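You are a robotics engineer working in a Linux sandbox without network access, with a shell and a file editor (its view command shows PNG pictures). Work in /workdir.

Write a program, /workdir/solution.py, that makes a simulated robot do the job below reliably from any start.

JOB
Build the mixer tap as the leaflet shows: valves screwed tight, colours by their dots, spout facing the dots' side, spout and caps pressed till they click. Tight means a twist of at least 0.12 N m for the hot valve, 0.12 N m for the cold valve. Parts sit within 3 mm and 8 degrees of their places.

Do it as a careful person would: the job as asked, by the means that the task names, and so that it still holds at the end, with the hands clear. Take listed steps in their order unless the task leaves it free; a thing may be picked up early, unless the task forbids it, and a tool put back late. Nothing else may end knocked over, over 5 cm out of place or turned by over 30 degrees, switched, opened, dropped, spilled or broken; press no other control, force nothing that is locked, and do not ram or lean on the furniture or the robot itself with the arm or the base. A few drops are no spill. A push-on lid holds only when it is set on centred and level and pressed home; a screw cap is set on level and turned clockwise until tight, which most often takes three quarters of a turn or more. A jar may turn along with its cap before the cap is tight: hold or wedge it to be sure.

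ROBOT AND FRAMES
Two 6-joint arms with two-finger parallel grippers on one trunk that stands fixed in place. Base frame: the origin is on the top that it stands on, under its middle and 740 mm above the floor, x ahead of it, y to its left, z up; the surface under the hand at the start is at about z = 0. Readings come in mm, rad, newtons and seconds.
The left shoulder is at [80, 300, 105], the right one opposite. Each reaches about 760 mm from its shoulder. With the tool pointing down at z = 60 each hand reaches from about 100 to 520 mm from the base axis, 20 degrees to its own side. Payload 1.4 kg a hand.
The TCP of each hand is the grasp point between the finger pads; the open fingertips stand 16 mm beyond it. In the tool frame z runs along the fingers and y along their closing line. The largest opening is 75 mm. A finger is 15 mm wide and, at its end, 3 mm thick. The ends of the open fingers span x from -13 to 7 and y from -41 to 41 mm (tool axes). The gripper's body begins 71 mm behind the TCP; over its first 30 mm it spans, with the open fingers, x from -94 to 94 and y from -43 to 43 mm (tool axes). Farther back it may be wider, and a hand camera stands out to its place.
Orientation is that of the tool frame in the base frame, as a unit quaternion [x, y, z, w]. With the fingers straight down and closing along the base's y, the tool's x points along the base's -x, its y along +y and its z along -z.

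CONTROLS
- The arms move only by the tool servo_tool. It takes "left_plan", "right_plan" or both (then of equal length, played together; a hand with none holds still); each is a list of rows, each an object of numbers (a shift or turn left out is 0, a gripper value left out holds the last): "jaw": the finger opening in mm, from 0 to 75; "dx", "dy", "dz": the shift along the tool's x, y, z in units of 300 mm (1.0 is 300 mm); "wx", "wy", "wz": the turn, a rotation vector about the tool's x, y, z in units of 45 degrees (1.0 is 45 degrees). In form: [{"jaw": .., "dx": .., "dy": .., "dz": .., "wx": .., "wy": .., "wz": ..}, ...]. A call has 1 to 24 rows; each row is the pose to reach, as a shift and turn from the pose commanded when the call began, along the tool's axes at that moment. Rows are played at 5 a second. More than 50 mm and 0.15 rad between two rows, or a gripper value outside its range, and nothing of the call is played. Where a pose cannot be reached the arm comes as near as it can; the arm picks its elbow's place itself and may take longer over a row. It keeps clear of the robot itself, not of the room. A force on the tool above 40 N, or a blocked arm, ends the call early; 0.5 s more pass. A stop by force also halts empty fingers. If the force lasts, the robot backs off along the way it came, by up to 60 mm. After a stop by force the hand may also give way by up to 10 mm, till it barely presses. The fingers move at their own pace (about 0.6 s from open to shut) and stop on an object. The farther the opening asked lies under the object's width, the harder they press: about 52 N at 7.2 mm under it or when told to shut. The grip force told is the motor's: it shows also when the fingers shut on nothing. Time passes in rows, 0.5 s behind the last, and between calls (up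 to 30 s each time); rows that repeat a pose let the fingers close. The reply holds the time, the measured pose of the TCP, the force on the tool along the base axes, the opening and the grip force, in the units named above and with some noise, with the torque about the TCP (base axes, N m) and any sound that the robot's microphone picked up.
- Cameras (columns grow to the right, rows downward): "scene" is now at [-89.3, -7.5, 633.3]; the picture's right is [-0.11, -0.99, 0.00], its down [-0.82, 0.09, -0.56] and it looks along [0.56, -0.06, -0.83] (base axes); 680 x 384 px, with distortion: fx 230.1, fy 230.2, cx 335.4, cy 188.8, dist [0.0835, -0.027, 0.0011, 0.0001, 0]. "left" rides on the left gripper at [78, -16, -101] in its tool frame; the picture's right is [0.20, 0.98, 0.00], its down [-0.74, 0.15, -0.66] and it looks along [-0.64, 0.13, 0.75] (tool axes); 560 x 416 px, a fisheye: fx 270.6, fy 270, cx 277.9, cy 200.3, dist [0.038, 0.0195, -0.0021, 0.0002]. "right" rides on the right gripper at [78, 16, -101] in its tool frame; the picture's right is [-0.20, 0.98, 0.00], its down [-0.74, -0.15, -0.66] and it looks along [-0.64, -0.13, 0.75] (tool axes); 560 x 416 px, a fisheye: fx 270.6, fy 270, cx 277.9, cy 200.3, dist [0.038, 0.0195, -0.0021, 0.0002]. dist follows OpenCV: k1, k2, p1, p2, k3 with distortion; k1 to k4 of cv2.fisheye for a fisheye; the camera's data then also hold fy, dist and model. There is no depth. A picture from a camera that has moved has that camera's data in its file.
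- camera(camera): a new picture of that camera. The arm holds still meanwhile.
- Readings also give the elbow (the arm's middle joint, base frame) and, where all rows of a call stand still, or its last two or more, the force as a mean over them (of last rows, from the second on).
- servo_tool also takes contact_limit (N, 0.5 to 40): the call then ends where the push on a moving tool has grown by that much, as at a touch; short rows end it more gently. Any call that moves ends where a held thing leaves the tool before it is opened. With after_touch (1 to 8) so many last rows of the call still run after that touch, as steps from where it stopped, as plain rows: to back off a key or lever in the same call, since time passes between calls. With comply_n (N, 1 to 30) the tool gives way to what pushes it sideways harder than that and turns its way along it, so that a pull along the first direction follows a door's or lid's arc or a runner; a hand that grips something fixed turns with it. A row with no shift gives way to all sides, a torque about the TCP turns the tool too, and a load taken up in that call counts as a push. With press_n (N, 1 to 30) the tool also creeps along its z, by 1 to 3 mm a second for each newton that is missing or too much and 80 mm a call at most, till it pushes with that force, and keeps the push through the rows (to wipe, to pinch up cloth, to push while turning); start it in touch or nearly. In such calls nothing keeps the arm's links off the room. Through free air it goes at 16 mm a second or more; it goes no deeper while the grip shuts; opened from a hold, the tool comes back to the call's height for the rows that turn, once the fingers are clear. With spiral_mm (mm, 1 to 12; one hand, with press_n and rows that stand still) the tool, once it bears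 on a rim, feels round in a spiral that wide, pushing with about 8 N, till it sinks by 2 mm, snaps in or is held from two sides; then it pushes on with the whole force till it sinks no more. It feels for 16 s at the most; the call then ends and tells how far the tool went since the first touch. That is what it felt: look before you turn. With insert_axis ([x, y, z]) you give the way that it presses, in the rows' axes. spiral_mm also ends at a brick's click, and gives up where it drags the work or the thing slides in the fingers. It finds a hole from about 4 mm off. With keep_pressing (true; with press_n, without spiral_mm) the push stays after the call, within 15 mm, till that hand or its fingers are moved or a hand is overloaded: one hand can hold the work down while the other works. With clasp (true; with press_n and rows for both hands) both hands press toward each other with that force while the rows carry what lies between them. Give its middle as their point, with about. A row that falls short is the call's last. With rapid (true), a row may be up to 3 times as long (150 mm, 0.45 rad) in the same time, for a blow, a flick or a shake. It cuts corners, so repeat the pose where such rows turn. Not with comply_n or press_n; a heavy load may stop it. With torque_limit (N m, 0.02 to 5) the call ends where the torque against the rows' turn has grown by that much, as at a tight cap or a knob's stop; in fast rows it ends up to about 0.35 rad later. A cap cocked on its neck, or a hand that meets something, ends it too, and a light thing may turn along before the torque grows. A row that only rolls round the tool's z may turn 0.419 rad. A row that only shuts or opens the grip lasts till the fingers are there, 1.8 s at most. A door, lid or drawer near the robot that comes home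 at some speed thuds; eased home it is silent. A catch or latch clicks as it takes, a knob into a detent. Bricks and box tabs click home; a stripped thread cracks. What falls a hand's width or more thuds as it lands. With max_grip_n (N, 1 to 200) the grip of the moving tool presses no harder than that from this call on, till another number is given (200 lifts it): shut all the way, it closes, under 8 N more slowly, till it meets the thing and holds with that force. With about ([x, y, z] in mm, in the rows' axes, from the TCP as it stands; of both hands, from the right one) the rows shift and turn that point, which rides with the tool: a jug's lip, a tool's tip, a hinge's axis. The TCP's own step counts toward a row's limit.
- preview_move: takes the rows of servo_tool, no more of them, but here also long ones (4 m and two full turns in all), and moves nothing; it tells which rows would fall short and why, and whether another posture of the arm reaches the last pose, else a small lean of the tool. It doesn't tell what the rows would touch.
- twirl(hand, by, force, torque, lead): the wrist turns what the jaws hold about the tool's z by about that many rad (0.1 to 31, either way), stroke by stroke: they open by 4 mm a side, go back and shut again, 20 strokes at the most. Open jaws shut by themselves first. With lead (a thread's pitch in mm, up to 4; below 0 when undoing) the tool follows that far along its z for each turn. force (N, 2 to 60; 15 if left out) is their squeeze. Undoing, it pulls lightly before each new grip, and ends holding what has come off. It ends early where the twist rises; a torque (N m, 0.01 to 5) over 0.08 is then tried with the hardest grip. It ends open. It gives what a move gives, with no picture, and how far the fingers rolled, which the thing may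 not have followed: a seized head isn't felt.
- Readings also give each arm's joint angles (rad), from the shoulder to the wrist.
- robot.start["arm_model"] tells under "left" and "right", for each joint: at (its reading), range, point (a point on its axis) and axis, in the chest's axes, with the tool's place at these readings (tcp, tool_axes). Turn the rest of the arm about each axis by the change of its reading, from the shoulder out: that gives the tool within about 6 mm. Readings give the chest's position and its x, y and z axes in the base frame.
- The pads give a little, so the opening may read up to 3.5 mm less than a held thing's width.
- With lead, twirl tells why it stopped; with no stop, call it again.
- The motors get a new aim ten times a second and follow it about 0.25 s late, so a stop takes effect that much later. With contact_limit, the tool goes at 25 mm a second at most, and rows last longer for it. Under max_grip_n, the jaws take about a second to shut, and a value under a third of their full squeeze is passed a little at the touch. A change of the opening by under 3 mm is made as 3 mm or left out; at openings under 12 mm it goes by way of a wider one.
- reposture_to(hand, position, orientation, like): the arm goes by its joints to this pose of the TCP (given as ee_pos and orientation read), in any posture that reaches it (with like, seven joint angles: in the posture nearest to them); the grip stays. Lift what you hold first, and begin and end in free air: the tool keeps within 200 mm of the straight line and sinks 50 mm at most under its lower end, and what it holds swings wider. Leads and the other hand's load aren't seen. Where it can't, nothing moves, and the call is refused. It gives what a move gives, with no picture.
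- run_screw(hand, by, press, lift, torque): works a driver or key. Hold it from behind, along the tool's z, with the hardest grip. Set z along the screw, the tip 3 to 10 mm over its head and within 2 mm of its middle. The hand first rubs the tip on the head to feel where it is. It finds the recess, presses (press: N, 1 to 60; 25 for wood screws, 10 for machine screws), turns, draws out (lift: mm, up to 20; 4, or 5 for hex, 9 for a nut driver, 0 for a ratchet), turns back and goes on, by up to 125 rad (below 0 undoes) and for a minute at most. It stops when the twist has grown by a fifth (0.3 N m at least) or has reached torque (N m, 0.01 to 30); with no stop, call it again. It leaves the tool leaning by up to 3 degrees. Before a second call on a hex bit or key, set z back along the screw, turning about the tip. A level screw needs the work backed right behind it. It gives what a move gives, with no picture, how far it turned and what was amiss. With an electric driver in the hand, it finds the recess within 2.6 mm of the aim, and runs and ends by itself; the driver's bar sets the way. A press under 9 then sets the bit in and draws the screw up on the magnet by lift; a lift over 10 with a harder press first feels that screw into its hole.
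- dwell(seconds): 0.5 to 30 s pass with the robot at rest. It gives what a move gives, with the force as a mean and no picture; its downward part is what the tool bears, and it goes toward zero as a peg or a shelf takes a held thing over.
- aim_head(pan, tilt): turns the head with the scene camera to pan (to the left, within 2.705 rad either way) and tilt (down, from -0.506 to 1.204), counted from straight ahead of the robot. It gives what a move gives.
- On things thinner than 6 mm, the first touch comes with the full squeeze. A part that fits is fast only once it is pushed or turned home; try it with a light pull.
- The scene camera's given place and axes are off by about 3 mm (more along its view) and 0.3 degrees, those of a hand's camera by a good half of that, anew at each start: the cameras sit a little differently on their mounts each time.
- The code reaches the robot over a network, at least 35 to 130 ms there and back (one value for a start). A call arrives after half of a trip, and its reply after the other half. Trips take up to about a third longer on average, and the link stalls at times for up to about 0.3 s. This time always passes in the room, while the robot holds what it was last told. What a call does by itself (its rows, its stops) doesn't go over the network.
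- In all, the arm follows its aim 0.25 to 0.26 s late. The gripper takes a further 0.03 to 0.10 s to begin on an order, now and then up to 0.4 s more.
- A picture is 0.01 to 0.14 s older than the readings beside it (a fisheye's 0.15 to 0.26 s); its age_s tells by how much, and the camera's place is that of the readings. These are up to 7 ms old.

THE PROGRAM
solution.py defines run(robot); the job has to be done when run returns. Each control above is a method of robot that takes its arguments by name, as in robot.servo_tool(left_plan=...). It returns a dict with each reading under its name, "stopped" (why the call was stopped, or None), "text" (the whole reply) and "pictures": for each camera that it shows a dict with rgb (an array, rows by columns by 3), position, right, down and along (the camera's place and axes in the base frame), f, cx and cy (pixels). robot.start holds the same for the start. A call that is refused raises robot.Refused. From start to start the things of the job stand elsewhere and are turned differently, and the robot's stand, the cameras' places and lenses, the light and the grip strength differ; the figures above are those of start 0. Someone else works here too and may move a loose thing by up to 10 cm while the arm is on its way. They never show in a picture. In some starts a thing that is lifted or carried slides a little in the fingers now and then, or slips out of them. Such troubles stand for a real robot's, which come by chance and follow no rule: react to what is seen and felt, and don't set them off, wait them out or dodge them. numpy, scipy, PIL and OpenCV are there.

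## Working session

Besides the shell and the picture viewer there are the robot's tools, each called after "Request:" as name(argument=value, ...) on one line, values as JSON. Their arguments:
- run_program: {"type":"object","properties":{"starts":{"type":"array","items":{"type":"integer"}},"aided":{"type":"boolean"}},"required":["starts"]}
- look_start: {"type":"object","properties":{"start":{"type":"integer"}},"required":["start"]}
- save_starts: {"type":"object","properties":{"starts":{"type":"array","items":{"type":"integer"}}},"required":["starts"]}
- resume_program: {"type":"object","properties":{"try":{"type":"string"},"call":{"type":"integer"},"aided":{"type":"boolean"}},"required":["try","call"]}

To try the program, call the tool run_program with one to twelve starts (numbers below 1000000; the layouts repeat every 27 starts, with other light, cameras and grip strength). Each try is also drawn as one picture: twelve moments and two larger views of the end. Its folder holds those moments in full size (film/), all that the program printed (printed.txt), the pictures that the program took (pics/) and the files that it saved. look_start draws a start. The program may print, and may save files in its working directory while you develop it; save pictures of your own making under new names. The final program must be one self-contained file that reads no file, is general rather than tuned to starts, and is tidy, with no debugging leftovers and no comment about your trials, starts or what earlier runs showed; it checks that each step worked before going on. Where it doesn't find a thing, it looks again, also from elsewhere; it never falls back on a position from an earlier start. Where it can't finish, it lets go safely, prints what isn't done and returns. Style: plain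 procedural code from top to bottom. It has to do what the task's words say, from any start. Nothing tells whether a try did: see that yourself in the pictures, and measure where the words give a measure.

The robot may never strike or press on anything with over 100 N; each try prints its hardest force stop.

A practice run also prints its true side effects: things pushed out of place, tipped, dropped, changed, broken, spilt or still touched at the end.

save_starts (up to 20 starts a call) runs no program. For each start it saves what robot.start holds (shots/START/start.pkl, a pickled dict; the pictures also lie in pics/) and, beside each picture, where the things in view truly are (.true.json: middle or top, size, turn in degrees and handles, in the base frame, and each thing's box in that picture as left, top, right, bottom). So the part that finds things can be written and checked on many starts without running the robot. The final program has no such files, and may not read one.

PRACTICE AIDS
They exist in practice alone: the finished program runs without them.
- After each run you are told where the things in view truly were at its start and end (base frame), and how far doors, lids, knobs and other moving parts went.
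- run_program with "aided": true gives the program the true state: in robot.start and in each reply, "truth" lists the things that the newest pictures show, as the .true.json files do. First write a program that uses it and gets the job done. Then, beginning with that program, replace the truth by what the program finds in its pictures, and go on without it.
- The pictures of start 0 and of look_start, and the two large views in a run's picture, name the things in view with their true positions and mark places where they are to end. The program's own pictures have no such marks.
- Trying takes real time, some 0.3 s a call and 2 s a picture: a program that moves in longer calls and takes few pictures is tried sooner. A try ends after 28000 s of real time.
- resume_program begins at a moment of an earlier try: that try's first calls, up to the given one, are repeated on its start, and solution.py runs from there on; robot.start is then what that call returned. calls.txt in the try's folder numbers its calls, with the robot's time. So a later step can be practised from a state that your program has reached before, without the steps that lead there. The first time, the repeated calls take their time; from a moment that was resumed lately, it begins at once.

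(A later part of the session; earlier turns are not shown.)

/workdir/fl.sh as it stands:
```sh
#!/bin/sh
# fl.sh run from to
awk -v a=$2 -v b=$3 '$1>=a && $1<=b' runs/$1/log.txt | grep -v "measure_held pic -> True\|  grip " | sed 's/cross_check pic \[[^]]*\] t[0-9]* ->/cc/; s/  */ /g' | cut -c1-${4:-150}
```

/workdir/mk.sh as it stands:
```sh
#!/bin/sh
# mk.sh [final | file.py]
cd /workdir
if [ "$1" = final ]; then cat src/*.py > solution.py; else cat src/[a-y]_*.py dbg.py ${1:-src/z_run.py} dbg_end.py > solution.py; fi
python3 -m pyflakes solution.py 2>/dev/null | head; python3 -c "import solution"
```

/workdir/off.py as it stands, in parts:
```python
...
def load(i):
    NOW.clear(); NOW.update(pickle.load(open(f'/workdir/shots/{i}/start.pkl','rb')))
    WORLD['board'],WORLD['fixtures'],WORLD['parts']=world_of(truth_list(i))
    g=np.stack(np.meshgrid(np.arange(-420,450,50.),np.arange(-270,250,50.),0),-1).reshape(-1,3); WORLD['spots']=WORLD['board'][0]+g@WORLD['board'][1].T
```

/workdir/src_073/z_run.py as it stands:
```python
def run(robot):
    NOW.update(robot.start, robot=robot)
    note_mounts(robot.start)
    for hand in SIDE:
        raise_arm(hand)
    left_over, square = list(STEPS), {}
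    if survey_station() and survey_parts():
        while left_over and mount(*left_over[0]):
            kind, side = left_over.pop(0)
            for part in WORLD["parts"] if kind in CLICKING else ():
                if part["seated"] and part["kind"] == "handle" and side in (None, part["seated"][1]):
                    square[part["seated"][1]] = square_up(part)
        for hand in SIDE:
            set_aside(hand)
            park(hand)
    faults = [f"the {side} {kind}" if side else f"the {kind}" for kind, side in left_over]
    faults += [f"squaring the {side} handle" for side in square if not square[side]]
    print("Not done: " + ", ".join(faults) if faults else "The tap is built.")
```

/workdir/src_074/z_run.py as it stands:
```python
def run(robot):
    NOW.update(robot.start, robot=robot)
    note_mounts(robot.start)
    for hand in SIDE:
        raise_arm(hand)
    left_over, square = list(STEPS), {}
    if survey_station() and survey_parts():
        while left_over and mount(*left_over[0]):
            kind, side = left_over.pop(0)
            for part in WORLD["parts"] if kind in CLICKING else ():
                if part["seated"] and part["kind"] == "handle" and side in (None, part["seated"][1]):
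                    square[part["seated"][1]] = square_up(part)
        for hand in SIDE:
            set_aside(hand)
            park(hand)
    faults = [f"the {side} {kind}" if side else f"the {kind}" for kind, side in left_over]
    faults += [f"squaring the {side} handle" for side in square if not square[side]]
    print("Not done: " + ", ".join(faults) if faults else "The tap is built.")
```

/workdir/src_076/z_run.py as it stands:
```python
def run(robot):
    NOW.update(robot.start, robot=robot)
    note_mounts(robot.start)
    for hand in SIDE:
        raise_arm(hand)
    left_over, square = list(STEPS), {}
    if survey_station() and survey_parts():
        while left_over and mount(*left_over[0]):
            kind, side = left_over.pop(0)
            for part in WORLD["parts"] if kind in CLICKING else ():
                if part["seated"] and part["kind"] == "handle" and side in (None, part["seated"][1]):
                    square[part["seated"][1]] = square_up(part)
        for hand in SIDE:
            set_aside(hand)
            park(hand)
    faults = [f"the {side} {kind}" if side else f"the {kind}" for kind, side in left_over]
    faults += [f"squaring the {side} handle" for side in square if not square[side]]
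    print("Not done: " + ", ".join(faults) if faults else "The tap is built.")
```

```bash
cd /workdir; grep -n "STEM_TOP\b" src/b_space.py | head -2; python3 - <<'E'
import pickle,numpy as np
np.set_printoptions(precision=1,suppress=True,linewidth=200)
T=pickle.load(open('/tmp/T.pkl','rb'))
for t in T:
    if t['kind']=='handle' and not t['fed'] and t['after']:
        f=t['after'][-1]['foot']; print(t['run'][4:],t['call'],t['n'],'z',f[2],'lat %.1f'%np.hypot(abs(f[0])-75,f[1]),t['F'][1],t['ok'])
E
```

```text
9:STEM_TOP = 112.0
start109 482 0 z 110.1 lat 0.2 [-0.5 -0.1 11.8] [True, False]
start118 511 0 z 92.5 lat 0.5 [ 0.7  0.2 10.7] [True, True]
start121 497 0 z 113.1 lat 2.6 [-3.9  5.6 11.7] [True, False]
start121 519 1 z 104.6 lat 3.7 [-4.5  6.4 12.8] [False, False]
start121 545 2 z 107.0 lat 2.5 [-7.7  8.9 18.4] [False, False]
start121 579 3 z 103.0 lat 3.7 [-8.8  8.9 16. ] [True, False]
start121 606 4 z 105.4 lat 3.2 [-3.1  4.7 11.3] [False, False]
start121 629 5 z 110.5 lat 7.9 [-1.8  1.4  5. ] [True, False]
start121 653 6 z 103.1 lat 2.6 [-9.   9.6 19. ] [True, False]
start121 677 7 z 109.5 lat 0.5 [-4.8  4.7 12.1] [True, False]
start121 704 8 z 110.7 lat 0.4 [0.5 0.1 1.2] [True, False]
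start121 718 9 z 97.2 lat 0.6 [-11.1  10.7   7.2] [True, True]
start121 746 10 z 98.8 lat 0.8 [-9.9  8.7  7.7] [True, True]
start121 776 11 z 111.8 lat 0.8 [-5.5  7.5  6.5] [True, False]
start121 799 12 z 111.0 lat 1.7 [-7.6  7.1  7.7] [True, False]
start121 819 13 z 107.9 lat 2.5 [ 0.6 -1.9  1.7] [False, False]
start121 839 14 z 110.7 lat 4.4 [-4.5  6.   5.2] [True, False]
start121 860 15 z 109.7 lat 2.3 [-6.5  7.5  6.3] [True, False]
start121 884 16 z 111.5 lat 9.0 [-0.8  0.9  4. ] [False, False]
start121 908 17 z 109.7 lat 0.8 [-0.2  0.   1.8] [True, False]
start121 927 18 z 98.1 lat 0.8 [-8.6  9.1  7.8] [True, True]
start121 955 19 z 111.1 lat 0.5 [-5.6  7.4  5.7] [True, False]
start121 980 20 z 95.1 lat 0.6 [-8.6  7.7  5.3] [False, True]
start121 1008 21 z 112.6 lat 0.3 [-5.6  4.6  5.7] [True, False]
start121 1028 22 z 102.8 lat 0.9 [-14.4  17.1  10.9] [False, False]
start127 533 0 z 92.1 lat 0.2 [-2.2  1.4 15.4] [True, False]
start132 581 0 z 92.1 lat 0.5 [-0.7  0.8 12. ] [True, True]
start137 481 0 z 92.4 lat 0.7 [-4.2  5.4 10.2] [True, True]
start140 450 0 z 109.7 lat 0.4 [-1.3  0.5 17. ] [True, False]
start149 417 0 z 104.7 lat 1.6 [-8.5  8.1 16.6] [True, False]
start149 443 1 z 96.9 lat 0.9 [-8.5  6.9 11. ] [True, True]
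start149 471 2 z 111.7 lat 0.5 [-5.1  6.6  9.5] [True, False]
start149 494 3 z 111.0 lat 6.9 [-1.3  1.6  3. ] [True, False]
start150 420 0 z 110.3 lat 1.7 [-2.1  1.1 18.8] [True, False]
start150 488 0 z 92.3 lat 0.7 [-0.8  1.4  9. ] [True, True]
start160 398 0 z 92.3 lat 0.4 [ 0.   1.  12.1] [True, False]
```

```bash
cd /workdir; ./mk.sh
```

```text
(no output)
```

Request:
run_program(starts=[161,162,163,164,165,166,167,168,169,170,171,172], aided=true)

```text
start 161: the program ran to its end; ended at 1365 s after 666 calls; force stops 0; side effects: none; picture: runs/078_start161/film.png
truly, at the start (base frame, mm): valve cover middle [517.0, 583.0, 13.0], turned 24.0 degrees; cross handle middle [402.0, 92.0, 9.0], turned -82.0 degrees; valve cover middle [330.0, 49.0, 13.0], turned 24.0 degrees; cross handle middle [280.0, -14.0, 9.0], turned 140.0 degrees; hot valve middle [496.0, 173.0, 11.0], turned -5.0 degrees; index cap middle [51.0, -80.0, 6.0], turned -153.0 degrees; cold valve middle [650.0, 177.0, 11.0], turned -119.0 degrees; index cap middle [487.0, 513.0, 6.0], turned 34.0 degrees; spout middle [224.0, -69.0, 88.0], turned -135.0 degrees; tap leaflet middle [520.0, -88.0, 133.0], turned -138.0 degrees
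truly, at the end (base frame, mm): valve cover middle [344.0, 202.0, 75.0], turned -81.0 degrees; cross handle middle [343.0, 202.0, 97.0], turned -136.0 degrees; valve cover middle [237.0, 96.0, 75.0], turned 9.0 degrees; cross handle middle [237.0, 95.0, 97.0], turned -133.0 degrees; index cap middle [343.0, 202.0, 113.0], turned -124.0 degrees; index cap middle [237.0, 95.0, 113.0], turned -101.0 degrees; spout middle [260.0, 179.0, 123.0], turned -135.0 degrees
The tap is built.

start 162: the program ran to its end; ended at 1794 s after 899 calls; force stops 0; side effects: none; picture: runs/078_start162/film.png
truly, at the start (base frame, mm): valve cover middle [269.0, 278.0, 13.0], turned -43.0 degrees; cross handle middle [773.0, 263.0, 9.0], turned 146.0 degrees; valve cover middle [363.0, 332.0, 13.0], turned 164.0 degrees; cross handle middle [153.0, 114.0, 9.0], turned 32.0 degrees; hot valve middle [514.0, 249.0, 11.0], turned -153.0 degrees; index cap middle [148.0, -147.0, 6.0], turned 49.0 degrees; cold valve middle [562.0, 321.0, 11.0], turned -90.0 degrees; index cap middle [496.0, 410.0, 6.0], turned -43.0 degrees; spout middle [295.0, -69.0, 88.0], turned -135.0 degrees; tap leaflet middle [565.0, 35.0, 133.0], turned -139.0 degrees
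truly, at the end (base frame, mm): valve cover middle [414.0, 202.0, 75.0], turned 51.0 degrees; cross handle middle [307.0, 95.0, 97.0], turned -47.0 degrees; valve cover middle [307.0, 95.0, 75.0], turned 114.0 degrees; cross handle middle [413.0, 202.0, 97.0], turned 137.0 degrees; index cap middle [414.0, 202.0, 113.0], turned 168.0 degrees; index cap middle [308.0, 95.0, 113.0], turned -177.0 degrees; spout middle [331.0, 179.0, 123.0], turned -135.0 degrees
The tap is built.

start 163: the program ran to its end; ended at 1606 s after 765 calls; force stops 0; side effects: none; picture: runs/078_start163/film.png
truly, at the start (base frame, mm): valve cover middle [399.0, 325.0, 13.0], turned -24.0 degrees; cross handle middle [599.0, 221.0, 9.0], turned -46.0 degrees; valve cover middle [303.0, -82.0, 13.0], turned -9.0 degrees; cross handle middle [175.0, 197.0, 9.0], turned -112.0 degrees; hot valve middle [396.0, 221.0, 11.0], turned -8.0 degrees; index cap middle [-62.0, -72.0, 6.0], turned 146.0 degrees; cold valve middle [477.0, 367.0, 11.0], turned -41.0 degrees; index cap middle [525.0, 437.0, 6.0], turned -129.0 degrees; spout middle [189.0, -104.0, 88.0], turned -135.0 degrees; tap leaflet middle [565.0, -37.0, 133.0], turned -131.0 degrees
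truly, at the end (base frame, mm): valve cover middle [201.0, 60.0, 75.0], turned 126.0 degrees; cross handle middle [201.0, 60.0, 97.0], turned -45.0 degrees; valve cover middle [307.0, 167.0, 75.0], turned -70.0 degrees; cross handle middle [308.0, 166.0, 97.0], turned -48.0 degrees; index cap middle [308.0, 166.0, 113.0], turned 161.0 degrees; index cap middle [202.0, 60.0, 113.0], turned -145.0 degrees; spout middle [224.0, 143.0, 123.0], turned -135.0 degrees
The tap is built.

start 164: the program ran to its end; ended at 1571 s after 733 calls; force stops 0; side effects: none; picture: runs/078_start164/film.png
truly, at the start (base frame, mm): valve cover middle [204.0, 343.0, 13.0], turned -14.0 degrees; cross handle middle [621.0, 505.0, 9.0], turned -169.0 degrees; valve cover middle [393.0, 363.0, 13.0], turned 147.0 degrees; cross handle middle [152.0, -65.0, 9.0], turned -36.0 degrees; hot valve middle [491.0, 320.0, 11.0], turned -56.0 degrees; index cap middle [153.0, 24.0, 6.0], turned 124.0 degrees; cold valve middle [648.0, 328.0, 11.0], turned 115.0 degrees; index cap middle [429.0, 450.0, 6.0], turned -3.0 degrees; spout middle [260.0, -33.0, 88.0], turned -135.0 degrees; tap leaflet middle [604.0, 28.0, 133.0], turned -137.0 degrees
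truly, at the end (base frame, mm): valve cover middle [378.0, 237.0, 75.0], turned 60.0 degrees; cross handle middle [272.0, 130.0, 97.0], turned 135.0 degrees; valve cover middle [272.0, 131.0, 75.0], turned 145.0 degrees; cross handle middle [379.0, 237.0, 97.0], turned 41.0 degrees; index cap middle [272.0, 131.0, 113.0], turned -34.0 degrees; spout middle [295.0, 214.0, 123.0], turned -135.0 degrees
The tap is built.

start 165: the program ran to its end; ended at 1969 s after 890 calls; force stops 0; side effects: none; picture: runs/078_start165/film.png
truly, at the start (base frame, mm): valve cover middle [266.0, 515.0, 13.0], turned -18.0 degrees; cross handle middle [192.0, 396.0, 9.0], turned -83.0 degrees; valve cover middle [82.0, 38.0, 13.0], turned 178.0 degrees; cross handle middle [324.0, 97.0, 9.0], turned -170.0 degrees; hot valve middle [326.0, 392.0, 11.0], turned -126.0 degrees; index cap middle [14.0, -175.0, 6.0], turned 123.0 degrees; cold valve middle [563.0, 352.0, 11.0], turned -64.0 degrees; index cap middle [588.0, 456.0, 6.0], turned 50.0 degrees; spout middle [189.0, -33.0, 88.0], turned -135.0 degrees; tap leaflet middle [530.0, 37.0, 133.0], turned -145.0 degrees
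truly, at the end (base frame, mm): valve cover middle [202.0, 131.0, 75.0], turned 151.0 degrees; cross handle middle [201.0, 131.0, 97.0], turned 132.0 degrees; valve cover middle [308.0, 237.0, 75.0], turned 97.0 degrees; cross handle middle [308.0, 237.0, 97.0], turned 137.0 degrees; index cap middle [308.0, 237.0, 113.0], turned 137.0 degrees; index cap middle [202.0, 131.0, 113.0], turned -26.0 degrees; spout middle [224.0, 214.0, 123.0], turned -135.0 degrees
The tap is built.

start 166: the program ran to its end; ended at 1646 s after 775 calls; force stops 0; side effects: none; picture: runs/078_start166/film.png
truly, at the start (base frame, mm): valve cover middle [361.0, 182.0, 13.0], turned 154.0 degrees; cross handle middle [356.0, -150.0, 9.0], turned -159.0 degrees; valve cover middle [275.0, 101.0, 13.0], turned -24.0 degrees; cross handle middle [246.0, -141.0, 9.0], turned 80.0 degrees; hot valve middle [456.0, -136.0, 11.0], turned 100.0 degrees; index cap middle [57.0, 65.0, 6.0], turned 126.0 degrees; cold valve middle [613.0, -135.0, 11.0], turned 7.0 degrees; index cap middle [530.0, 2.0, 6.0], turned 30.0 degrees; spout middle [160.0, -107.0, 88.0], turned 180.0 degrees; tap leaflet middle [420.0, -340.0, 133.0], turned -174.0 degrees
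truly, at the end (base frame, mm): valve cover middle [285.0, 0.0, 75.0], turned 136.0 degrees; cross handle middle [285.0, 0.0, 97.0], turned -176.0 degrees; valve cover middle [435.0, 1.0, 75.0], turned -25.0 degrees; cross handle middle [435.0, 0.0, 98.0], turned 0.0 degrees; index cap middle [435.0, 0.0, 113.0], turned -161.0 degrees; index cap middle [285.0, 0.0, 113.0], turned 16.0 degrees; spout middle [360.0, 43.0, 123.0], turned 180.0 degrees
The tap is built.

start 167: the program ran to its end; ended at 1506 s after 782 calls; force stops 0; side effects: none; picture: runs/078_start167/film.png
truly, at the start (base frame, mm): valve cover middle [341.0, 299.0, 13.0], turned 10.0 degrees; cross handle middle [475.0, 79.0, 9.0], turned 20.0 degrees; valve cover middle [224.0, 160.0, 13.0], turned 119.0 degrees; cross handle middle [133.0, 69.0, 9.0], turned 62.0 degrees; hot valve middle [596.0, 191.0, 11.0], turned -158.0 degrees; index cap middle [115.0, -181.0, 6.0], turned -25.0 degrees; cold valve middle [683.0, 266.0, 11.0], turned 22.0 degrees; index cap middle [707.0, 403.0, 6.0], turned 100.0 degrees; spout middle [295.0, -69.0, 88.0], turned -135.0 degrees; tap leaflet middle [605.0, -81.0, 133.0], turned -127.0 degrees
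truly, at the end (base frame, mm): valve cover middle [308.0, 95.0, 75.0], turned -95.0 degrees; cross handle middle [308.0, 96.0, 97.0], turned -42.0 degrees; valve cover middle [414.0, 202.0, 75.0], turned 29.0 degrees; cross handle middle [413.0, 202.0, 97.0], turned 44.0 degrees; index cap middle [414.0, 202.0, 113.0], turned 171.0 degrees; index cap middle [308.0, 95.0, 113.0], turned 54.0 degrees; spout middle [331.0, 179.0, 123.0], turned -135.0 degrees
The tap is built.

start 168: the program ran to its end; ended at 792 s after 323 calls; force stops 0; side effects: none; picture: runs/078_start168/film.png
truly, at the start (base frame, mm): valve cover middle [462.0, 328.0, 13.0], turned 50.0 degrees; cross handle middle [324.0, 293.0, 9.0], turned -82.0 degrees; valve cover middle [177.0, -111.0, 13.0], turned -169.0 degrees; cross handle middle [226.0, 253.0, 9.0], turned 128.0 degrees; hot valve middle [550.0, 157.0, 11.0], turned -77.0 degrees; index cap middle [182.0, 71.0, 6.0], turned 111.0 degrees; cold valve middle [726.0, 131.0, 11.0], turned -134.0 degrees; index cap middle [447.0, 420.0, 6.0], turned -136.0 degrees; spout middle [295.0, -69.0, 88.0], turned -135.0 degrees; tap leaflet middle [567.0, -113.0, 133.0], turned -135.0 degrees
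truly, at the end (base frame, mm): valve cover middle [462.0, 328.0, 13.0], turned 50.0 degrees; cross handle middle [324.0, 293.0, 9.0], turned -82.0 degrees; valve cover middle [177.0, -111.0, 13.0], turned -169.0 degrees; cross handle middle [226.0, 253.0, 9.0], turned 128.0 degrees; hot valve middle [414.0, 202.0, 77.0], turned 108.0 degrees; index cap middle [182.0, 71.0, 6.0], turned 111.0 degrees; cold valve middle [775.0, 108.0, 11.0], turned 95.0 degrees; index cap middle [447.0, 420.0, 6.0], turned -136.0 degrees; spout middle [295.0, -69.0, 88.0], turned -135.0 degrees
Not done: the cold valve, the hot cover, the cold cover, the hot handle, the cold handle, the hot cap, the cold cap, the spout

start 169: the program ran to its end; ended at 1280 s after 671 calls; force stops 0; side effects: none; picture: runs/078_start169/film.png
truly, at the start (base frame, mm): valve cover middle [546.0, 352.0, 13.0], turned 39.0 degrees; cross handle middle [340.0, 347.0, 9.0], turned 10.0 degrees; valve cover middle [164.0, 55.0, 13.0], turned -168.0 degrees; cross handle middle [163.0, -133.0, 9.0], turned -10.0 degrees; hot valve middle [492.0, 102.0, 11.0], turned -169.0 degrees; index cap middle [15.0, -106.0, 6.0], turned 7.0 degrees; cold valve middle [478.0, 380.0, 11.0], turned -156.0 degrees; index cap middle [465.0, 462.0, 6.0], turned -87.0 degrees; spout middle [260.0, -104.0, 88.0], turned -135.0 degrees; tap leaflet middle [591.0, -66.0, 133.0], turned -135.0 degrees
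truly, at the end (base frame, mm): valve cover middle [272.0, 60.0, 75.0], turned 8.0 degrees; cross handle middle [272.0, 60.0, 97.0], turned 44.0 degrees; valve cover middle [378.0, 166.0, 75.0], turned -107.0 degrees; cross handle middle [379.0, 166.0, 97.0], turned 44.0 degrees; index cap middle [272.0, 60.0, 113.0], turned 122.0 degrees; spout middle [295.0, 144.0, 123.0], turned -136.0 degrees
The tap is built.

start 170: the program ran to its end; ended at 1575 s after 795 calls; force stops 0; side effects: none; picture: runs/078_start170/film.png
truly, at the start (base frame, mm): valve cover middle [191.0, -62.0, 13.0], turned 42.0 degrees; cross handle middle [114.0, -18.0, 9.0], turned -150.0 degrees; valve cover middle [745.0, -275.0, 13.0], turned 113.0 degrees; cross handle middle [336.0, -363.0, 9.0], turned -33.0 degrees; hot valve middle [354.0, -89.0, 11.0], turned 66.0 degrees; index cap middle [534.0, -511.0, 6.0], turned 28.0 degrees; cold valve middle [297.0, -28.0, 42.0], turned 100.0 degrees; index cap middle [139.0, -81.0, 6.0], turned 37.0 degrees; spout middle [599.0, -306.0, 88.0], turned -45.0 degrees; tap leaflet middle [593.0, -11.0, 133.0], turned -45.0 degrees
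truly, at the end (base frame, mm): valve cover middle [329.0, -188.0, 75.0], turned -17.0 degrees; cross handle middle [435.0, -293.0, 97.0], turned 133.0 degrees; valve cover middle [434.0, -293.0, 75.0], turned 119.0 degrees; cross handle middle [329.0, -187.0, 97.0], turned -134.0 degrees; index cap middle [329.0, -187.0, 113.0], turned 72.0 degrees; spout middle [352.0, -271.0, 123.0], turned -44.0 degrees
The tap is built.

start 171: the program ran to its end; ended at 1562 s after 743 calls; force stops 0; side effects: none; picture: runs/078_start171/film.png
truly, at the start (base frame, mm): valve cover middle [353.0, 36.0, 13.0], turned 120.0 degrees; cross handle middle [447.0, 155.0, 9.0], turned 111.0 degrees; valve cover middle [101.0, -59.0, 13.0], turned 171.0 degrees; cross handle middle [-66.0, -81.0, 9.0], turned 57.0 degrees; hot valve middle [502.0, 233.0, 42.0], turned -135.0 degrees; index cap middle [79.0, 2.0, 6.0], turned 50.0 degrees; cold valve middle [630.0, 248.0, 11.0], turned 102.0 degrees; index cap middle [457.0, 413.0, 6.0], turned -154.0 degrees; spout middle [224.0, -69.0, 88.0], turned -135.0 degrees; tap leaflet middle [571.0, -44.0, 133.0], turned -139.0 degrees
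truly, at the end (base frame, mm): valve cover middle [343.0, 202.0, 75.0], turned 151.0 degrees; cross handle middle [237.0, 96.0, 97.0], turned 134.0 degrees; valve cover middle [237.0, 95.0, 75.0], turned -157.0 degrees; cross handle middle [343.0, 202.0, 97.0], turned 42.0 degrees; index cap middle [343.0, 202.0, 113.0], turned -27.0 degrees; index cap middle [237.0, 95.0, 113.0], turned 73.0 degrees; spout middle [260.0, 179.0, 123.0], turned -136.0 degrees
The tap is built.

start 172: the program ran to its end; ended at 1705 s after 840 calls; force stops 0; side effects: none; picture: runs/078_start172/film.png
truly, at the start (base frame, mm): valve cover middle [271.0, -46.0, 13.0], turned 115.0 degrees; cross handle middle [306.0, 478.0, 9.0], turned 170.0 degrees; valve cover middle [84.0, 156.0, 13.0], turned 10.0 degrees; cross handle middle [149.0, -245.0, 9.0], turned -10.0 degrees; hot valve middle [547.0, 181.0, 11.0], turned 0.0 degrees; index cap middle [70.0, 82.0, 6.0], turned -102.0 degrees; cold valve middle [600.0, 258.0, 11.0], turned -146.0 degrees; index cap middle [410.0, 305.0, 6.0], turned -18.0 degrees; spout middle [189.0, -104.0, 88.0], turned -135.0 degrees; tap leaflet middle [507.0, -113.0, 133.0], turned -136.0 degrees
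truly, at the end (base frame, mm): valve cover middle [308.0, 166.0, 75.0], turned 71.0 degrees; cross handle middle [308.0, 167.0, 97.0], turned 44.0 degrees; valve cover middle [202.0, 60.0, 75.0], turned 22.0 degrees; cross handle middle [202.0, 60.0, 97.0], turned -47.0 degrees; index cap middle [308.0, 166.0, 113.0], turned 35.0 degrees; index cap middle [202.0, 60.0, 113.0], turned -3.0 degrees; spout middle [224.0, 143.0, 123.0], turned -135.0 degrees
The tap is built.
```

```bash
cd /workdir; cp -r src src_078; python3 summ.py 078 | sed 's/ z-\?[0-9.]*\/\?-\?[0-9]*//g; s/[0-9]*:sq-ha//g' | cut -c1-700; ./fl.sh 078_start168 170 330 230 | grep -v "PRESS" | head -80
```

```text
078_start161 o11 calls 666 cpu 173 | 86:va-ho L~ o L w | 198:va-co L~ o L w | 304:co-ho L | 356:co-co L | 402:ha-ho L w | 447:ha-co L w | 493:ca-ho L w snap F8 |  o o | 542:ca-co L w snap F0 |  o o | 585:sp-No R w w true0 t0 snap F13 |  o o |  o o
078_start162 o3 calls 899 cpu 298 | 67:va-ho L~ STOP@77(the held thing left th) pick_up!78 o L~ o L w | 190:va-co L held@201 | 272:co-ho L | 318:co-co L | 366:ha-ho L STOP@379(the held thing left th) feed!379 o3 L drag@388 refit!390 o L drag@393 p4 p4 p4 p4 p4 p4 o L drag@413 p4 p4 p4 p4 p4 p4 p4 o L~ p4 p4 p4 o4 L~ o4 R~ o L~ p4 p4 p4 o L~ STOP@573(the held thing left th) put_down!573 o4 is_upturned!582 L refit!584 pick_up!584 o L refit!588 w | 632:ha-co o4 is_upturned!643 L w | 686:ca-ho L held@696 w snap F8 |  o o | 737:ca-co L w snap F9 |  o o | 793:sp-No R refit!798 w w w true0 t1 snap F19 |  o o |  o o take_again@878 o o o
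078_start163 o13 calls 765 cpu 231 | 97:va-ho L~ o L w | 207:va-co L~ o L w | 313:co-ho L | 361:co-co L | 406:ha-ho L w | 452:ha-co R refit!458 pick_up!458 L w | 511:ca-ho R w snap F10 |  o o | 568:ca-co L w snap F24 |  o o take_again@632 o o | 655:sp-No R w w true0 t0 snap F24 |  o o |  o o take_again@747 o o
078_start164 o25 calls 733 cpu 197 | 146:va-ho L~ o L w | 256:va-co L~ o L | 360:co-ho L | 406:co-co L | 453:ha-ho L w | 502:ha-co L w | 550:ca-ho L w snap F25 |  o o | 608:ca-co L w snap F17 |  o o | 654:sp-No R w w true0 t1 snap F13 |  o o |  o o
078_start165 o34 calls 890 cpu 305 | 161:va-ho L h? | 242:va-co L~ o L w w | 358:co-ho R~ h? h? o3 L | 448:co-co o7 L STOP@494(the held thing left th) feed!494 o L | 545:ha-ho L w | 590:ha-co L refit!593 pick_up!593 o L w c? | 645:ca-ho L drag@645 p4 p4 p4 p4 p4 o L w snap F23 |  o o | 737:ca-co L w c? w snap F21None o |  o o | 798:sp-No R w w true0 t0 snap F25 |  o o |  o o
078_start166 o9 calls 775 cpu 192 | 97:va-ho R~ o L w w coax!164 c? | 227:va-co R~ reach@233 held@233 pick_up!235 o R~ o R w w coax!298 | 343:co-ho R | 389:co-co o11 L | 473:ha-ho R refit!478 pick_up!478 R w w | 523:ha-co R refit!525 w | 569:ca-ho L w snap F16 |  o o take_again@635 o o | 658:ca-co R w c? snap F11None o |  o o | 710:sp-No R w w true0 t0 snap F15 |  o o |  o o
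078_start167 o11 calls 782 cpu 198 | 89:va-ho L~ o L | 198:va-co L drag@198 p4 p4 p4 p4 p4 p4 o L~ o L w | 336:co-ho L | 385:co-co L | 437:ha-ho L | 477:ha-co L miss@518 | 543:ca-ho L held@557 reach@560 reach@563 w snap F19 reach@602None o |  o o take_again@612 o o | 631:ca-co L w c? snap F20 |  o o | 693:sp-No R w w true0 t1 snap F18 |  o o |  o o
078_start168 o6 calls 323 cpu 148 | 75:va-ho L~ held@85 pick_up!89 o L~ pick_up!102 o2 L~ o L w | 212:va-co L drag@212 p4 p4 p4 p4 p4 p4 o L~ pick_up!243 o L drag@246 p4 p4 p4 o L drag@266 p4 p4 p4 o2 L drag@282 p4 p4 p4 o NOPLAN o NOPLAN o NOPLAN o NOPLAN o2 NOPLAN o NOPLAN o NOPLAN o NOPLAN o NOPLAN FAILED
078_start169 o13 calls 671 cpu 148 | 98:va-ho L coax!137 | 187:va-co L | 272:co-ho L | 323:co-co L | 370:ha-ho L | 411:ha-co L refit!413 pick_up!413 L | 454:ca-ho L w snap F19 |  o o | 511:ca-co L w snap F22 |  o o | 569:sp-No R w w true0 t1 snap F16 |  o o |  o o take_again@646 o o
078_start170 o14 x o2 calls 795 cpu 191 | 98:va-ho R held@107 pick_up!110 o R | 188:va-co R w | 292:co-ho R | 335:co-co NOPLAN | 335:sp-No-Tr R w w o R drag@382 p4 p4 p4 p4 p4 p4 p4 o R miss@437 | 471:ha-ho R refit!474 pick_up!474 R w | 521:ha-co L~ pick_up!526 R | 569:ca-ho R w snap F19 |  o o | 624:ca-co R h? w w h? snap F18None o |  o o take_again@681 o o | 698:sp-No o press_again@702 take_again@702 w true0 t2 snap F20 press_again!746 |  o o take_again@754 o o |  o o take_again@776 o o
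078_start171 o23 calls 743 cpu 201 | 143:va-ho L w c? | 226:va-co L held@235 pick_up!238 o L~ o L coax!300 | 348:co-ho L | 395:co-co R | 445:ha-ho L refit!450 pick_up!450 R h? w c? w | 508:ha-co o L w | 557:ca-ho L w snap F12 |  o o | 610:ca-co L w snap F0 |  o o | 656:sp-No R w w true0 t0 snap F22 |  o o |  o o
078_start172 o5 calls 840 cpu 218 | 74:va-ho L~ o L w | 182:va-co L~ h? h? o L w w | 299:co-ho L | 342:co-co R | 395:ha-ho L h? w c? w c? miss@446 c? c? | 477:ha-co L drag@477 L drag@480 p4 p4 p4 o L drag@498 refit!503 o L drag@508 L drag@513 p4 p4 p4 o L drag@531 L drag@536 p4 p4 p4 o L drag@554 p4 p4 p4 p4 p4 o R w | 626:ca-ho L w w snap F18 |  o o | 687:ca-co L w snap F12 |  o o | 739:sp-No R w w true0 t2 snap F15 |  o o |  o o take_again@812 o o
 208 STOP stopped in row 19 (left hand): the torque grew by the amount asked; the commanded pose is now the measured one 
 208 at stop [('at [408.3 204.8 80.5] F [-2.8 1. -0.3] w 21.1', [0.02, -0.05, -0.03])]
 209 STOP stopped in row 2 (left hand): the torque grew by the amount asked; the commanded pose is now the measured one 
 209 at stop [('at [408.2 204.8 80.6] F [-2.5 1.8 0.3] w 21.3', [-0.01, -0.02, 0.06])]
 211 screw_down -> True 
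 212 off_seat pic hot valve [412.8 202.6 42. ] t0 -> [0.19, -0.001, 5.0] 
 212 mount -> True 
 212 parts [' spout [ 321. -100.2 7. ] t0', ' handle [224.1 252.6 -0. ] t0', ' handle [321.2 295.5 -0.3] t0', 'hot cap [185.8 70.8 0.9] t0', ' cover [459.3 330.7 -0.5] t1', 'cold cap [444.9 421.2 0.2] t0', ' cover [ 170.3 -110.4 -
 212 mount valve cold
 212 plan_for [cold valve [748.6 155.4 14.5] t97] cold -> [cold valve [748.6 155.4 14.5] t97, plan left drag s7.5 g4.7 tool [685.7 124. 13.3] lean 45 y_z -0.71 shift [ 17.9 -16.3 0. ]] 
 212 drag cold valve [748.6 155.4 14.5] t97 plan left drag s7.5 g4.7 tool [685.7 124. 13.3] lean 45 y_z -0.71 shift [ 17.9 -16.3 0. ]
 215 refit pic cold valve [748.6 155.4 14.5] t97 -> True 
 220 lower left [684.9 123.3 13. ] t135 -> True at [685.1 123.4 11.8] F [1.7 0. 0.2] w 0.0
 228 drag -> None 
 228 inspect cold valve [740.6 160.3 14.5] t97
 230 look_at [729.3 127.5 10. ] 150 240 cold valve [740.6 160.3 14.5] t97 -> pic 
 230 inspect -> None 
 230 plan_for [cold valve [745.4 161.4 14.7] t97] cold -> [cold valve [745.4 161.4 14.7] t97, plan left w46 j62 s-3.5 tool [723.7 145.2 25.4] lean 51 spot [632.1 163. 15.9]] 
 230 pick_up cold valve [745.4 161.4 14.7] t97 plan left w46 j62 s-3.5 tool [723.7 145.2 25.4] lean 51 spot [632.1 163. 15.9]
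 240 lower left [723.7 145.2 25.4] t129 6 [-0.8 0.2 0.6] 8 -> True at [724. 145.5 23.5] F [ 4.9 -0.2 -0.2] w 61.8
 243 pick_up -> False 
 243 inspect cold valve [745.4 161.4 14.7] t97
 246 look_at [732.4 129.2 10.3] 150 240 cold valve [745.4 161.4 14.7] t97 -> pic 
 246 inspect -> None 
 246 plan_for [cold valve [746. 117.3 15. ] t97] cold -> [cold valve [746. 117.3 15. ] t97, plan left drag s-0.9 g0.9 tool [759. 115.7 29.7] lean 68 y_z -0.93 shift [-77.3 20.7 0. ]] 
 246 drag cold valve [746. 117.3 15. ] t97 plan left drag s-0.9 g0.9 tool [759. 115.7 29.7] lean 68 y_z -0.93 shift [-77.3 20.7 0. ]
 248 refit pic cold valve [746. 117.3 15. ] t97 -> True 
 259 lower left [761.9 118.7 30.1] t111 -> False at [762.2 118.8 31.2] F [ 6. -1.3 0.1] w 0.0
 264 drag -> None 
 264 inspect cold valve [749. 120.1 15.3] t97
 266 look_at [782.1 109.6 11. ] 150 240 cold valve [749. 120.1 15.3] t97 -> pic 
 266 inspect -> None 
 266 plan_for [cold valve [747.9 124. 14.7] t97] cold -> [cold valve [747.9 124. 14.7] t97, plan left drag s0.1 g1.3 tool [762.5 122.9 30.7] lean 68 y_z -0.87 shift [-69.3 40. 0. ]] 
 266 drag cold valve [747.9 124. 14.7] t97 plan left drag s0.1 g1.3 tool [762.5 122.9 30.7] lean 68 y_z -0.87 shift [-69.3 40. 0. ]
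 268 refit pic cold valve [747.9 124. 14.7] t97 -> True 
 273 lower left [766.9 121.7 30.5] t111 -> False at [768.2 121.6 43.5] F [-2.9 0.6 3.2] w 0.0
 278 drag -> None 
 278 inspect cold valve [752.5 122.6 14.4] t96
 280 look_at [784.5 109. 10.5] 150 240 cold valve [752.5 122.6 14.4] t96 -> pic 
 282 look_at [784.5 109. 10.5] 200 300.00 cold valve [752.5 122.6 14.4] t96 -> pic 
 282 inspect -> None 
 282 plan_for [cold valve [739.7 110.1 14.6] t97] cold -> [cold valve [739.7 110.1 14.6] t97, plan left drag s0.2 g1.3 tool [756.4 118.4 31.5] lean 64 y_z -0.86 shift [-69.3 40. 0. ]] 
 282 drag cold valve [739.7 110.1 14.6] t97 plan left drag s0.2 g1.3 tool [756.4 118.4 31.5] lean 64 y_z -0.86 shift [-69.3 40. 0. ]
 284 refit pic cold valve [739.7 110.1 14.6] t97 -> True 
 293 lower left [758.9 118.9 31.9] t116 -> False at [759. 118.9 32.8] F [-7.7 1.6 1.2] w 0.0
 298 drag -> None 
 298 inspect cold valve [742.3 110.7 14.8] t96
 300 look_at [777.1 109.7 11.1] 150 240 cold valve [742.3 110.7 14.8] t96 -> pic 
 300 inspect -> None 
 300 plan_for [cold valve [743. 101.8 15.2] t97] cold -> [None, None] 
 300 inspect cold valve [743. 101.8 15.2] t97
 302 look_at [777.2 107.3 10.9] 150 240 cold valve [743. 101.8 15.2] t97 -> pic 
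 302 inspect -> None 
 302 plan_for [cold valve [741.9 102.3 15.1] t97] cold -> [None, None] 
 302 inspect cold valve [741.9 102.3 15.1] t97
 304 look_at [776.2 107.8 10.6] 150 240 cold valve [741.9 102.3 15.1] t97 -> pic 
 304 inspect -> None 
 304 plan_for [cold valve [746.1 104.7 14.8] t97] cold -> [None, None] 
 304 inspect cold valve [746.1 104.7 14.8] t97
 307 look_at [780.4 110.5 10.7] 150 240 cold valve [746.1 104.7 14.8] t97 -> pic 
 307 inspect -> None 
 307 plan_for [cold valve [740.6 103. 16. ] t97] cold -> [None, None] 
 307 inspect cold valve [740.6 103. 16. ] t97
 310 look_at [774.9 108.3 11.5] 150 240 cold valve [740.6 103. 16. ] t97 -> pic 
 312 look_at [774.9 108.3 11.5] 200 300.00 cold valve [740.6 103. 16. ] t97 -> pic 
 312 inspect -> None 
 312 plan_for [cold valve [742.3 105.5 15. ] t97] cold -> [None, None] 
 312 inspect cold valve [742.3 105.5 15. ] t97
 315 look_at [776.6 110.6 10.6] 150 240 cold valve [742.3 105.5 15. ] t97 -> pic 
 315 inspect -> None 
 315 plan_for [cold valve [741.2 102.8 15.4] t97] cold -> [None, None] 
 315 inspect cold valve [741.2 102.8 15.4] t97
 317 look_at [775.6 107.9 11. ] 150 240 cold valve [741.2 102.8 15.4] t97 -> pic 
 317 inspect -> None 
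 317 plan_for [cold valve [741.5 104.7 15.6] t97] cold -> [None, None] 
 317 inspect cold valve [741.5 104.7 15.6] t97
 319 look_at [775.9 109.8 11.1] 150 240 cold valve [741.5 104.7 15.6] t97 -> pic 
 319 inspect -> None 
 319 plan_for [cold valve [741. 106.6 15.9] t98] cold -> [None, None] 
 319 inspect cold valve [741. 106.6 15.9] t98
```

```bash
cd /workdir; sed -n 140,319p src/c_plan.py
```

```text
    return score


def best_seat(hand, kind, side, in_hand, width, solids):
    """The best pose for a held part at its place on the board, and its score.

    A valve first rests on top of its thread. The spout may go in at any turn if need be, and be turned afterward."""
    turns = YAWS if kind == "spout" else SYMMETRY[kind]
    seats = chain(WORLD["board"], (np.tile([SOCKET_X[side], 0, SEAT_Z[kind] + 5 * (kind == "valve")], (len(turns), 1)), rot(2, turns)))
    score = rate_places(hand, kind, in_hand, width, seats, ENTRY_Z[kind] + HOVER + 3 - seats[0][0, 2], solids)
    if kind == "spout":
        pressed = rate(hand, shifted(chain(seats, inverse(in_hand)), -SINK * UP), width, solids)
        score += np.where(np.abs(turns) < 0.01, np.maximum(pressed, -3.5) / 2 + 0.4, -3 - np.abs(turns) / 3)
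    return score.max(), some(seats, score.argmax())


def direct_plan(part, pose, side):
    """The best pick, with either hand, from which the part can go straight to its seat."""
    best = None
    for hand in working_hands():
        solids = obstacles(hand, part, other=PARK)
        for pick in picks(hand, part, pose, solids):
            if best and pick["score"] < best["score"]:
                break
            score, seat = best_seat(hand, part["kind"], side, pick["in_hand"], pick["width"], solids)
            if score > -50 and (not best or score + pick["score"] > best["score"]):
                best = dict(pick, score=score + pick["score"], seat=seat)
    return best


def bare_spots(gap):
    gaps = np.min([solid_distance(shape, WORLD["spots"] + 10 * UP) for shape in table_solids() + POST], 0)
    return WORLD["spots"][gaps > gap]


def flip_plan(part, pose):
    """A pick, and a spot on which a part that lies upside down is set on its side. A handle is then tipped on over."""
    kind, spots, options = part["kind"], bare_spots(70), []
    (height, tilt), spots = ON_EDGE[kind], np.repeat(spots[np.argsort(length(spots - pose[0]))[:40]], len(YAWS), 0)
    for hand in working_hands() if len(spots) else ():
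        solids = obstacles(hand, part, other=PARK)
        for pick in [pick for pick in picks(hand, part, pose, solids) if kind != "handle" or pick["width"] > 50]:
            tool = pick["in_hand"][1].T
            standing = min((turn(way * np.radians(tilt) * tool[:, 1]) for way in (-1, 1)), key=lambda R: (R @ tool)[2, 2])
            poses = with_middle(kind, spots + height * UP, np.resize(rot(2, YAWS) @ standing, (len(spots), 3, 3)))
            score = rate_places(hand, kind, pick["in_hand"], pick["width"], poses, 35, solids, True)
            score += pick["score"] / 2 - length(poses[0] - pose[0]) / 300
            options += [dict(pick, score=score.max(), spot=some(poses, score.argmax()))] if score.max() > -50 else []
    return max(options, key=lambda plan: plan["score"], default=None)


def onward_plan(part, pose, side):
    overturned = part.get("upturned") or part["kind"] in ON_EDGE and pose[1][2, 2] < -0.7
    return flip_plan(part, pose) if overturned else direct_plan(part, pose, side)


def spot_poses(kind, pose):
    """A part, now at rest at this pose, set on every bare spot of the table at every turn."""
    spots, axes = bare_spots(50), pose[1]
    rests = [] if kind == "spout" else [(np.zeros(3), rot(2, yaw_of(axes)))]
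    if kind == "valve":
        level = tool_axes(np.arctan2(*axes[1::-1, 2]), 0)[:, 0] * -np.cos(LYING) - UP * np.sin(LYING)
        rests = [(11.7 * UP - 30 * level, turn_onto(axes[:, 2], level) @ axes)]
    elif kind != "spout" and axes[2, 2] < -0.7:
        rests = [with_middle(kind, MIDDLES[kind], rot(1, np.pi))]
    elif kind == "spout" or kind in ON_SIDE and not is_upright(pose):
        rests += [on_side(kind, np.zeros(3), 0, way) for way in (-1, 1)]
    feet, turns = (np.concatenate(values) for values in zip(*[chain((0, rot(2, YAWS)), rest) for rest in rests]))
    poses = (spots[:, None] + feet).reshape(-1, 3), np.tile(turns, (len(spots), 1, 1))
    P = poses[0][:, None] + BALLS[kind][:, :3] @ poses[1].transpose(0, 2, 1)
    return some(poses, (least_gap(P, BALLS[kind][:, 3], table_solids() + POST) > 15) & on_table(P, 40).all(1))


def detour_plan(part, side):
    """A pick and a bare spot of the table from which the part can then go on at one go."""
    kind, foot = part["kind"], part["pose"][0]
    poses = spot_poses(kind, part["pose"])
    turned = poses[1]
    handy = {}
    for hand in SIDE:
        lying = turned[:, 2, 2] < 0.5
        heading, lean = np.where(lying[:, None], -turned[:, :, 2], poses[0] - arm_foot(hand)), np.radians(20 + 25 * lying)
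        room = joints_for(hand, (poses[0] + 15 * UP, tool_axes(np.arctan2(heading[:, 1], heading[:, 0]), lean)))[1]
        handy[hand] = np.clip(room, 0, 0.25) * 4
    options = []
    for hand in working_hands():
        solids = obstacles(hand, part, other=PARK)
        for pick in picks(hand, part, part["pose"], solids, rough=True)[:6:2]:
            k = np.nonzero(np.maximum(*handy.values()) > 0.3)[0]
            score = pick["score"] + rate_places(hand, kind, pick["in_hand"], pick["width"], some(poses, k), 30, solids, True)
            score -= length(poses[0][k] - foot) / 600
            options += [(value, i, pick) for value, i in zip(score, k) if value > -50]
    best = None
    for hand in SIDE:
        options.sort(key=lambda option: -option[0] - handy[hand][option[1]] - RANDOM.random())
        for value, i, pick in options[:30]:
            onward = onward_plan(part, some(poses, i), side)
            if onward and (not best or value + onward["score"] > best["score"]):
                best = dict(pick, score=value + onward["score"], spot=some(poses, i))
    return best


def tip_poses(hand, part, point, count):
    """Tool poses that set the shut fingertips down on a point on or beside a part, and their scores."""
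    solids, way = obstacles(hand, part, other=PARK), point - arm_foot(hand)
    lean = RANDOM.uniform(0, 1.2, count)
    R = tool_axes(np.arctan2(way[1], way[0]) + RANDOM.normal(0, 0.5, count), lean) @ rot(2, RANDOM.uniform(-2.3, 2.3, count))
    corners = patch([-10, 4], [-1.5, 1.5], 16) @ R.transpose(0, 2, 1)
    weights = np.exp(-corners[..., 2:] / 1.5)
    tools = point - (corners * weights).sum(1) / weights.sum(1), R
    score = rate(hand, shifted(tools, -2 * UP * (point[2] > 5)), 0, solids, on_table=True) - lean
    for rise, share in ((4, 0), (12, 0), (26, 0.3)):
        k = np.nonzero(score > -50)[0]
        rating = rate(hand, shifted(some(tools, k), rise * UP), 0, solids + moved(SOLIDS[part["kind"]], part["pose"]))
        score[k] += np.where(rating < -50, -99, rating * share)
    best = np.argsort(-score - RANDOM.random(count))[:min(25, (score > -50).sum())]
    return some(tools, best), score[best]


def drag_shifts(part):
    """Shifts along which a part can slide over the table, and how much handier each would leave it."""
    balls, shifts = load_balls(part["kind"], part["pose"]), np.vstack([circle(r, 0, 24) for r in (20, 45, 80, 120)])
    P = balls[:, :3] + np.linspace(0, 1, 13)[:, None, None, None] * shifts[:, None]
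    solids = table_solids(part) + POST + arm_mount("left") + arm_mount("right")
    gap = (np.min([solid_distance(shape, P) for shape in solids], 0) - balls[:, 3]).min(2)
    out = np.min([length(P.mean(2) - arm_foot(hand)) for hand in working_hands()], 0)
    handy = np.minimum(gap, 45) / 20 - np.maximum(out - 430, 0) / 60
    free = (gap >= np.minimum(gap[0] - 0.5, 8)).all(0) & on_table(P[-1].mean(1), 70)
    return shifts[free], (handy[-1] - handy[0])[free]


def drag_plan(part, count=4000):
    """A way to set the fingertips on top of a part and draw it to where it is easier to take."""
    tops = CROWN if is_upright(part["pose"]) else FLANK if abs(part["pose"][1][2, 2]) < 0.5 else {}
    if part["kind"] not in tops:
        return None
    (shifts, gains), (along, above), best = drag_shifts(part), tops[part["kind"]], None
    for hand in working_hands() if len(shifts) else ():
        solids = obstacles(hand, part, other=PARK)
        tools, scores = tip_poses(hand, part, part["pose"][0] + along * part["pose"][1][:, 2] + above * UP, count)
        for p, R, score in zip(*tools, scores):
            ends = [rate(hand, (p + t * shifts, np.tile(R, (len(shifts), 1, 1))), 0, solids, slack=0.08) for t in (0.25, 0.5, 0.75, 1)]
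            value = score + 2 * gains + 0.3 * np.min(ends, 0)
            k = value.argmax()
            if value[k] > (best["score"] if best else -20):
                way = np.linspace(0, 1, int(length(shifts[k]) / 24) + 2)[:, None] * shifts[k]
                best = dict(hand=hand, tool=(p, R), way=way, end=shifted(part["pose"], shifts[k]), score=value[k], gain=gains[k])
    return best if best and best["gain"] > 0.3 or count > 50000 else drag_plan(part, 5 * count) or best


def swing_plan(part):
    """A way to set the fingertips beside the stem of a lying valve and sweep it round till it is easier to take."""
    if part["kind"] != "valve" or is_upright(part["pose"]):
        return None
    (foot, axes), best = part["pose"], None
    pivot, along = (foot + 22 * axes[:, 2]) * FLAT, unit(axes[:, 2] * FLAT)

    def ease(pose):
        return max([pick["score"] for hand in working_hands()
                    for pick in picks(hand, part, pose, obstacles(hand, part, other=PARK), True)], default=-6)

    now = ease(part["pose"])
    for angle in np.radians([-25, 25, -50, 50, -75, 75, -100, 100]):
        angles = angle * np.linspace(0, 1, 6)
        poses = swung(part["pose"], pivot, angles)
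        balls = np.array([load_balls("valve", pose) for pose in zip(*poses)])
        gap = (np.min([solid_distance(shape, balls[..., :3]) for shape in table_solids(part)], 0) - balls[..., 3]).min(1)
        gain = ease(some(poses, -1)) - now if gap.min() > min(gap[0], 0) - 3 else 0
        behind = -np.sign(angle) * np.cross(UP, along)
        way = np.vstack([39 * along + 14 * behind, rot(2, angles[1:]) @ (39 * along + 7 * behind)])
        for hand in working_hands() if gain > 0.3 else ():
            (p, R), score = tip_poses(hand, part, pivot + way[0] + 1.5 * UP, 8000)
            for shift in way - way[0] if len(score) else ():
                score += 0.1 * rate(hand, (p + shift, R), 0, obstacles(hand, part, other=PARK), on_table=True)
            value = score + 2 * gain - abs(angle) / 2
            if len(score) and score.max() > -8 and (not best or value.max() > best["score"]):
                best = dict(hand=hand, tool=some((p, R), score.argmax()), way=way - way[0], end=some(poses, -1),
                            score=value.max(), gain=gain)
    return best
```

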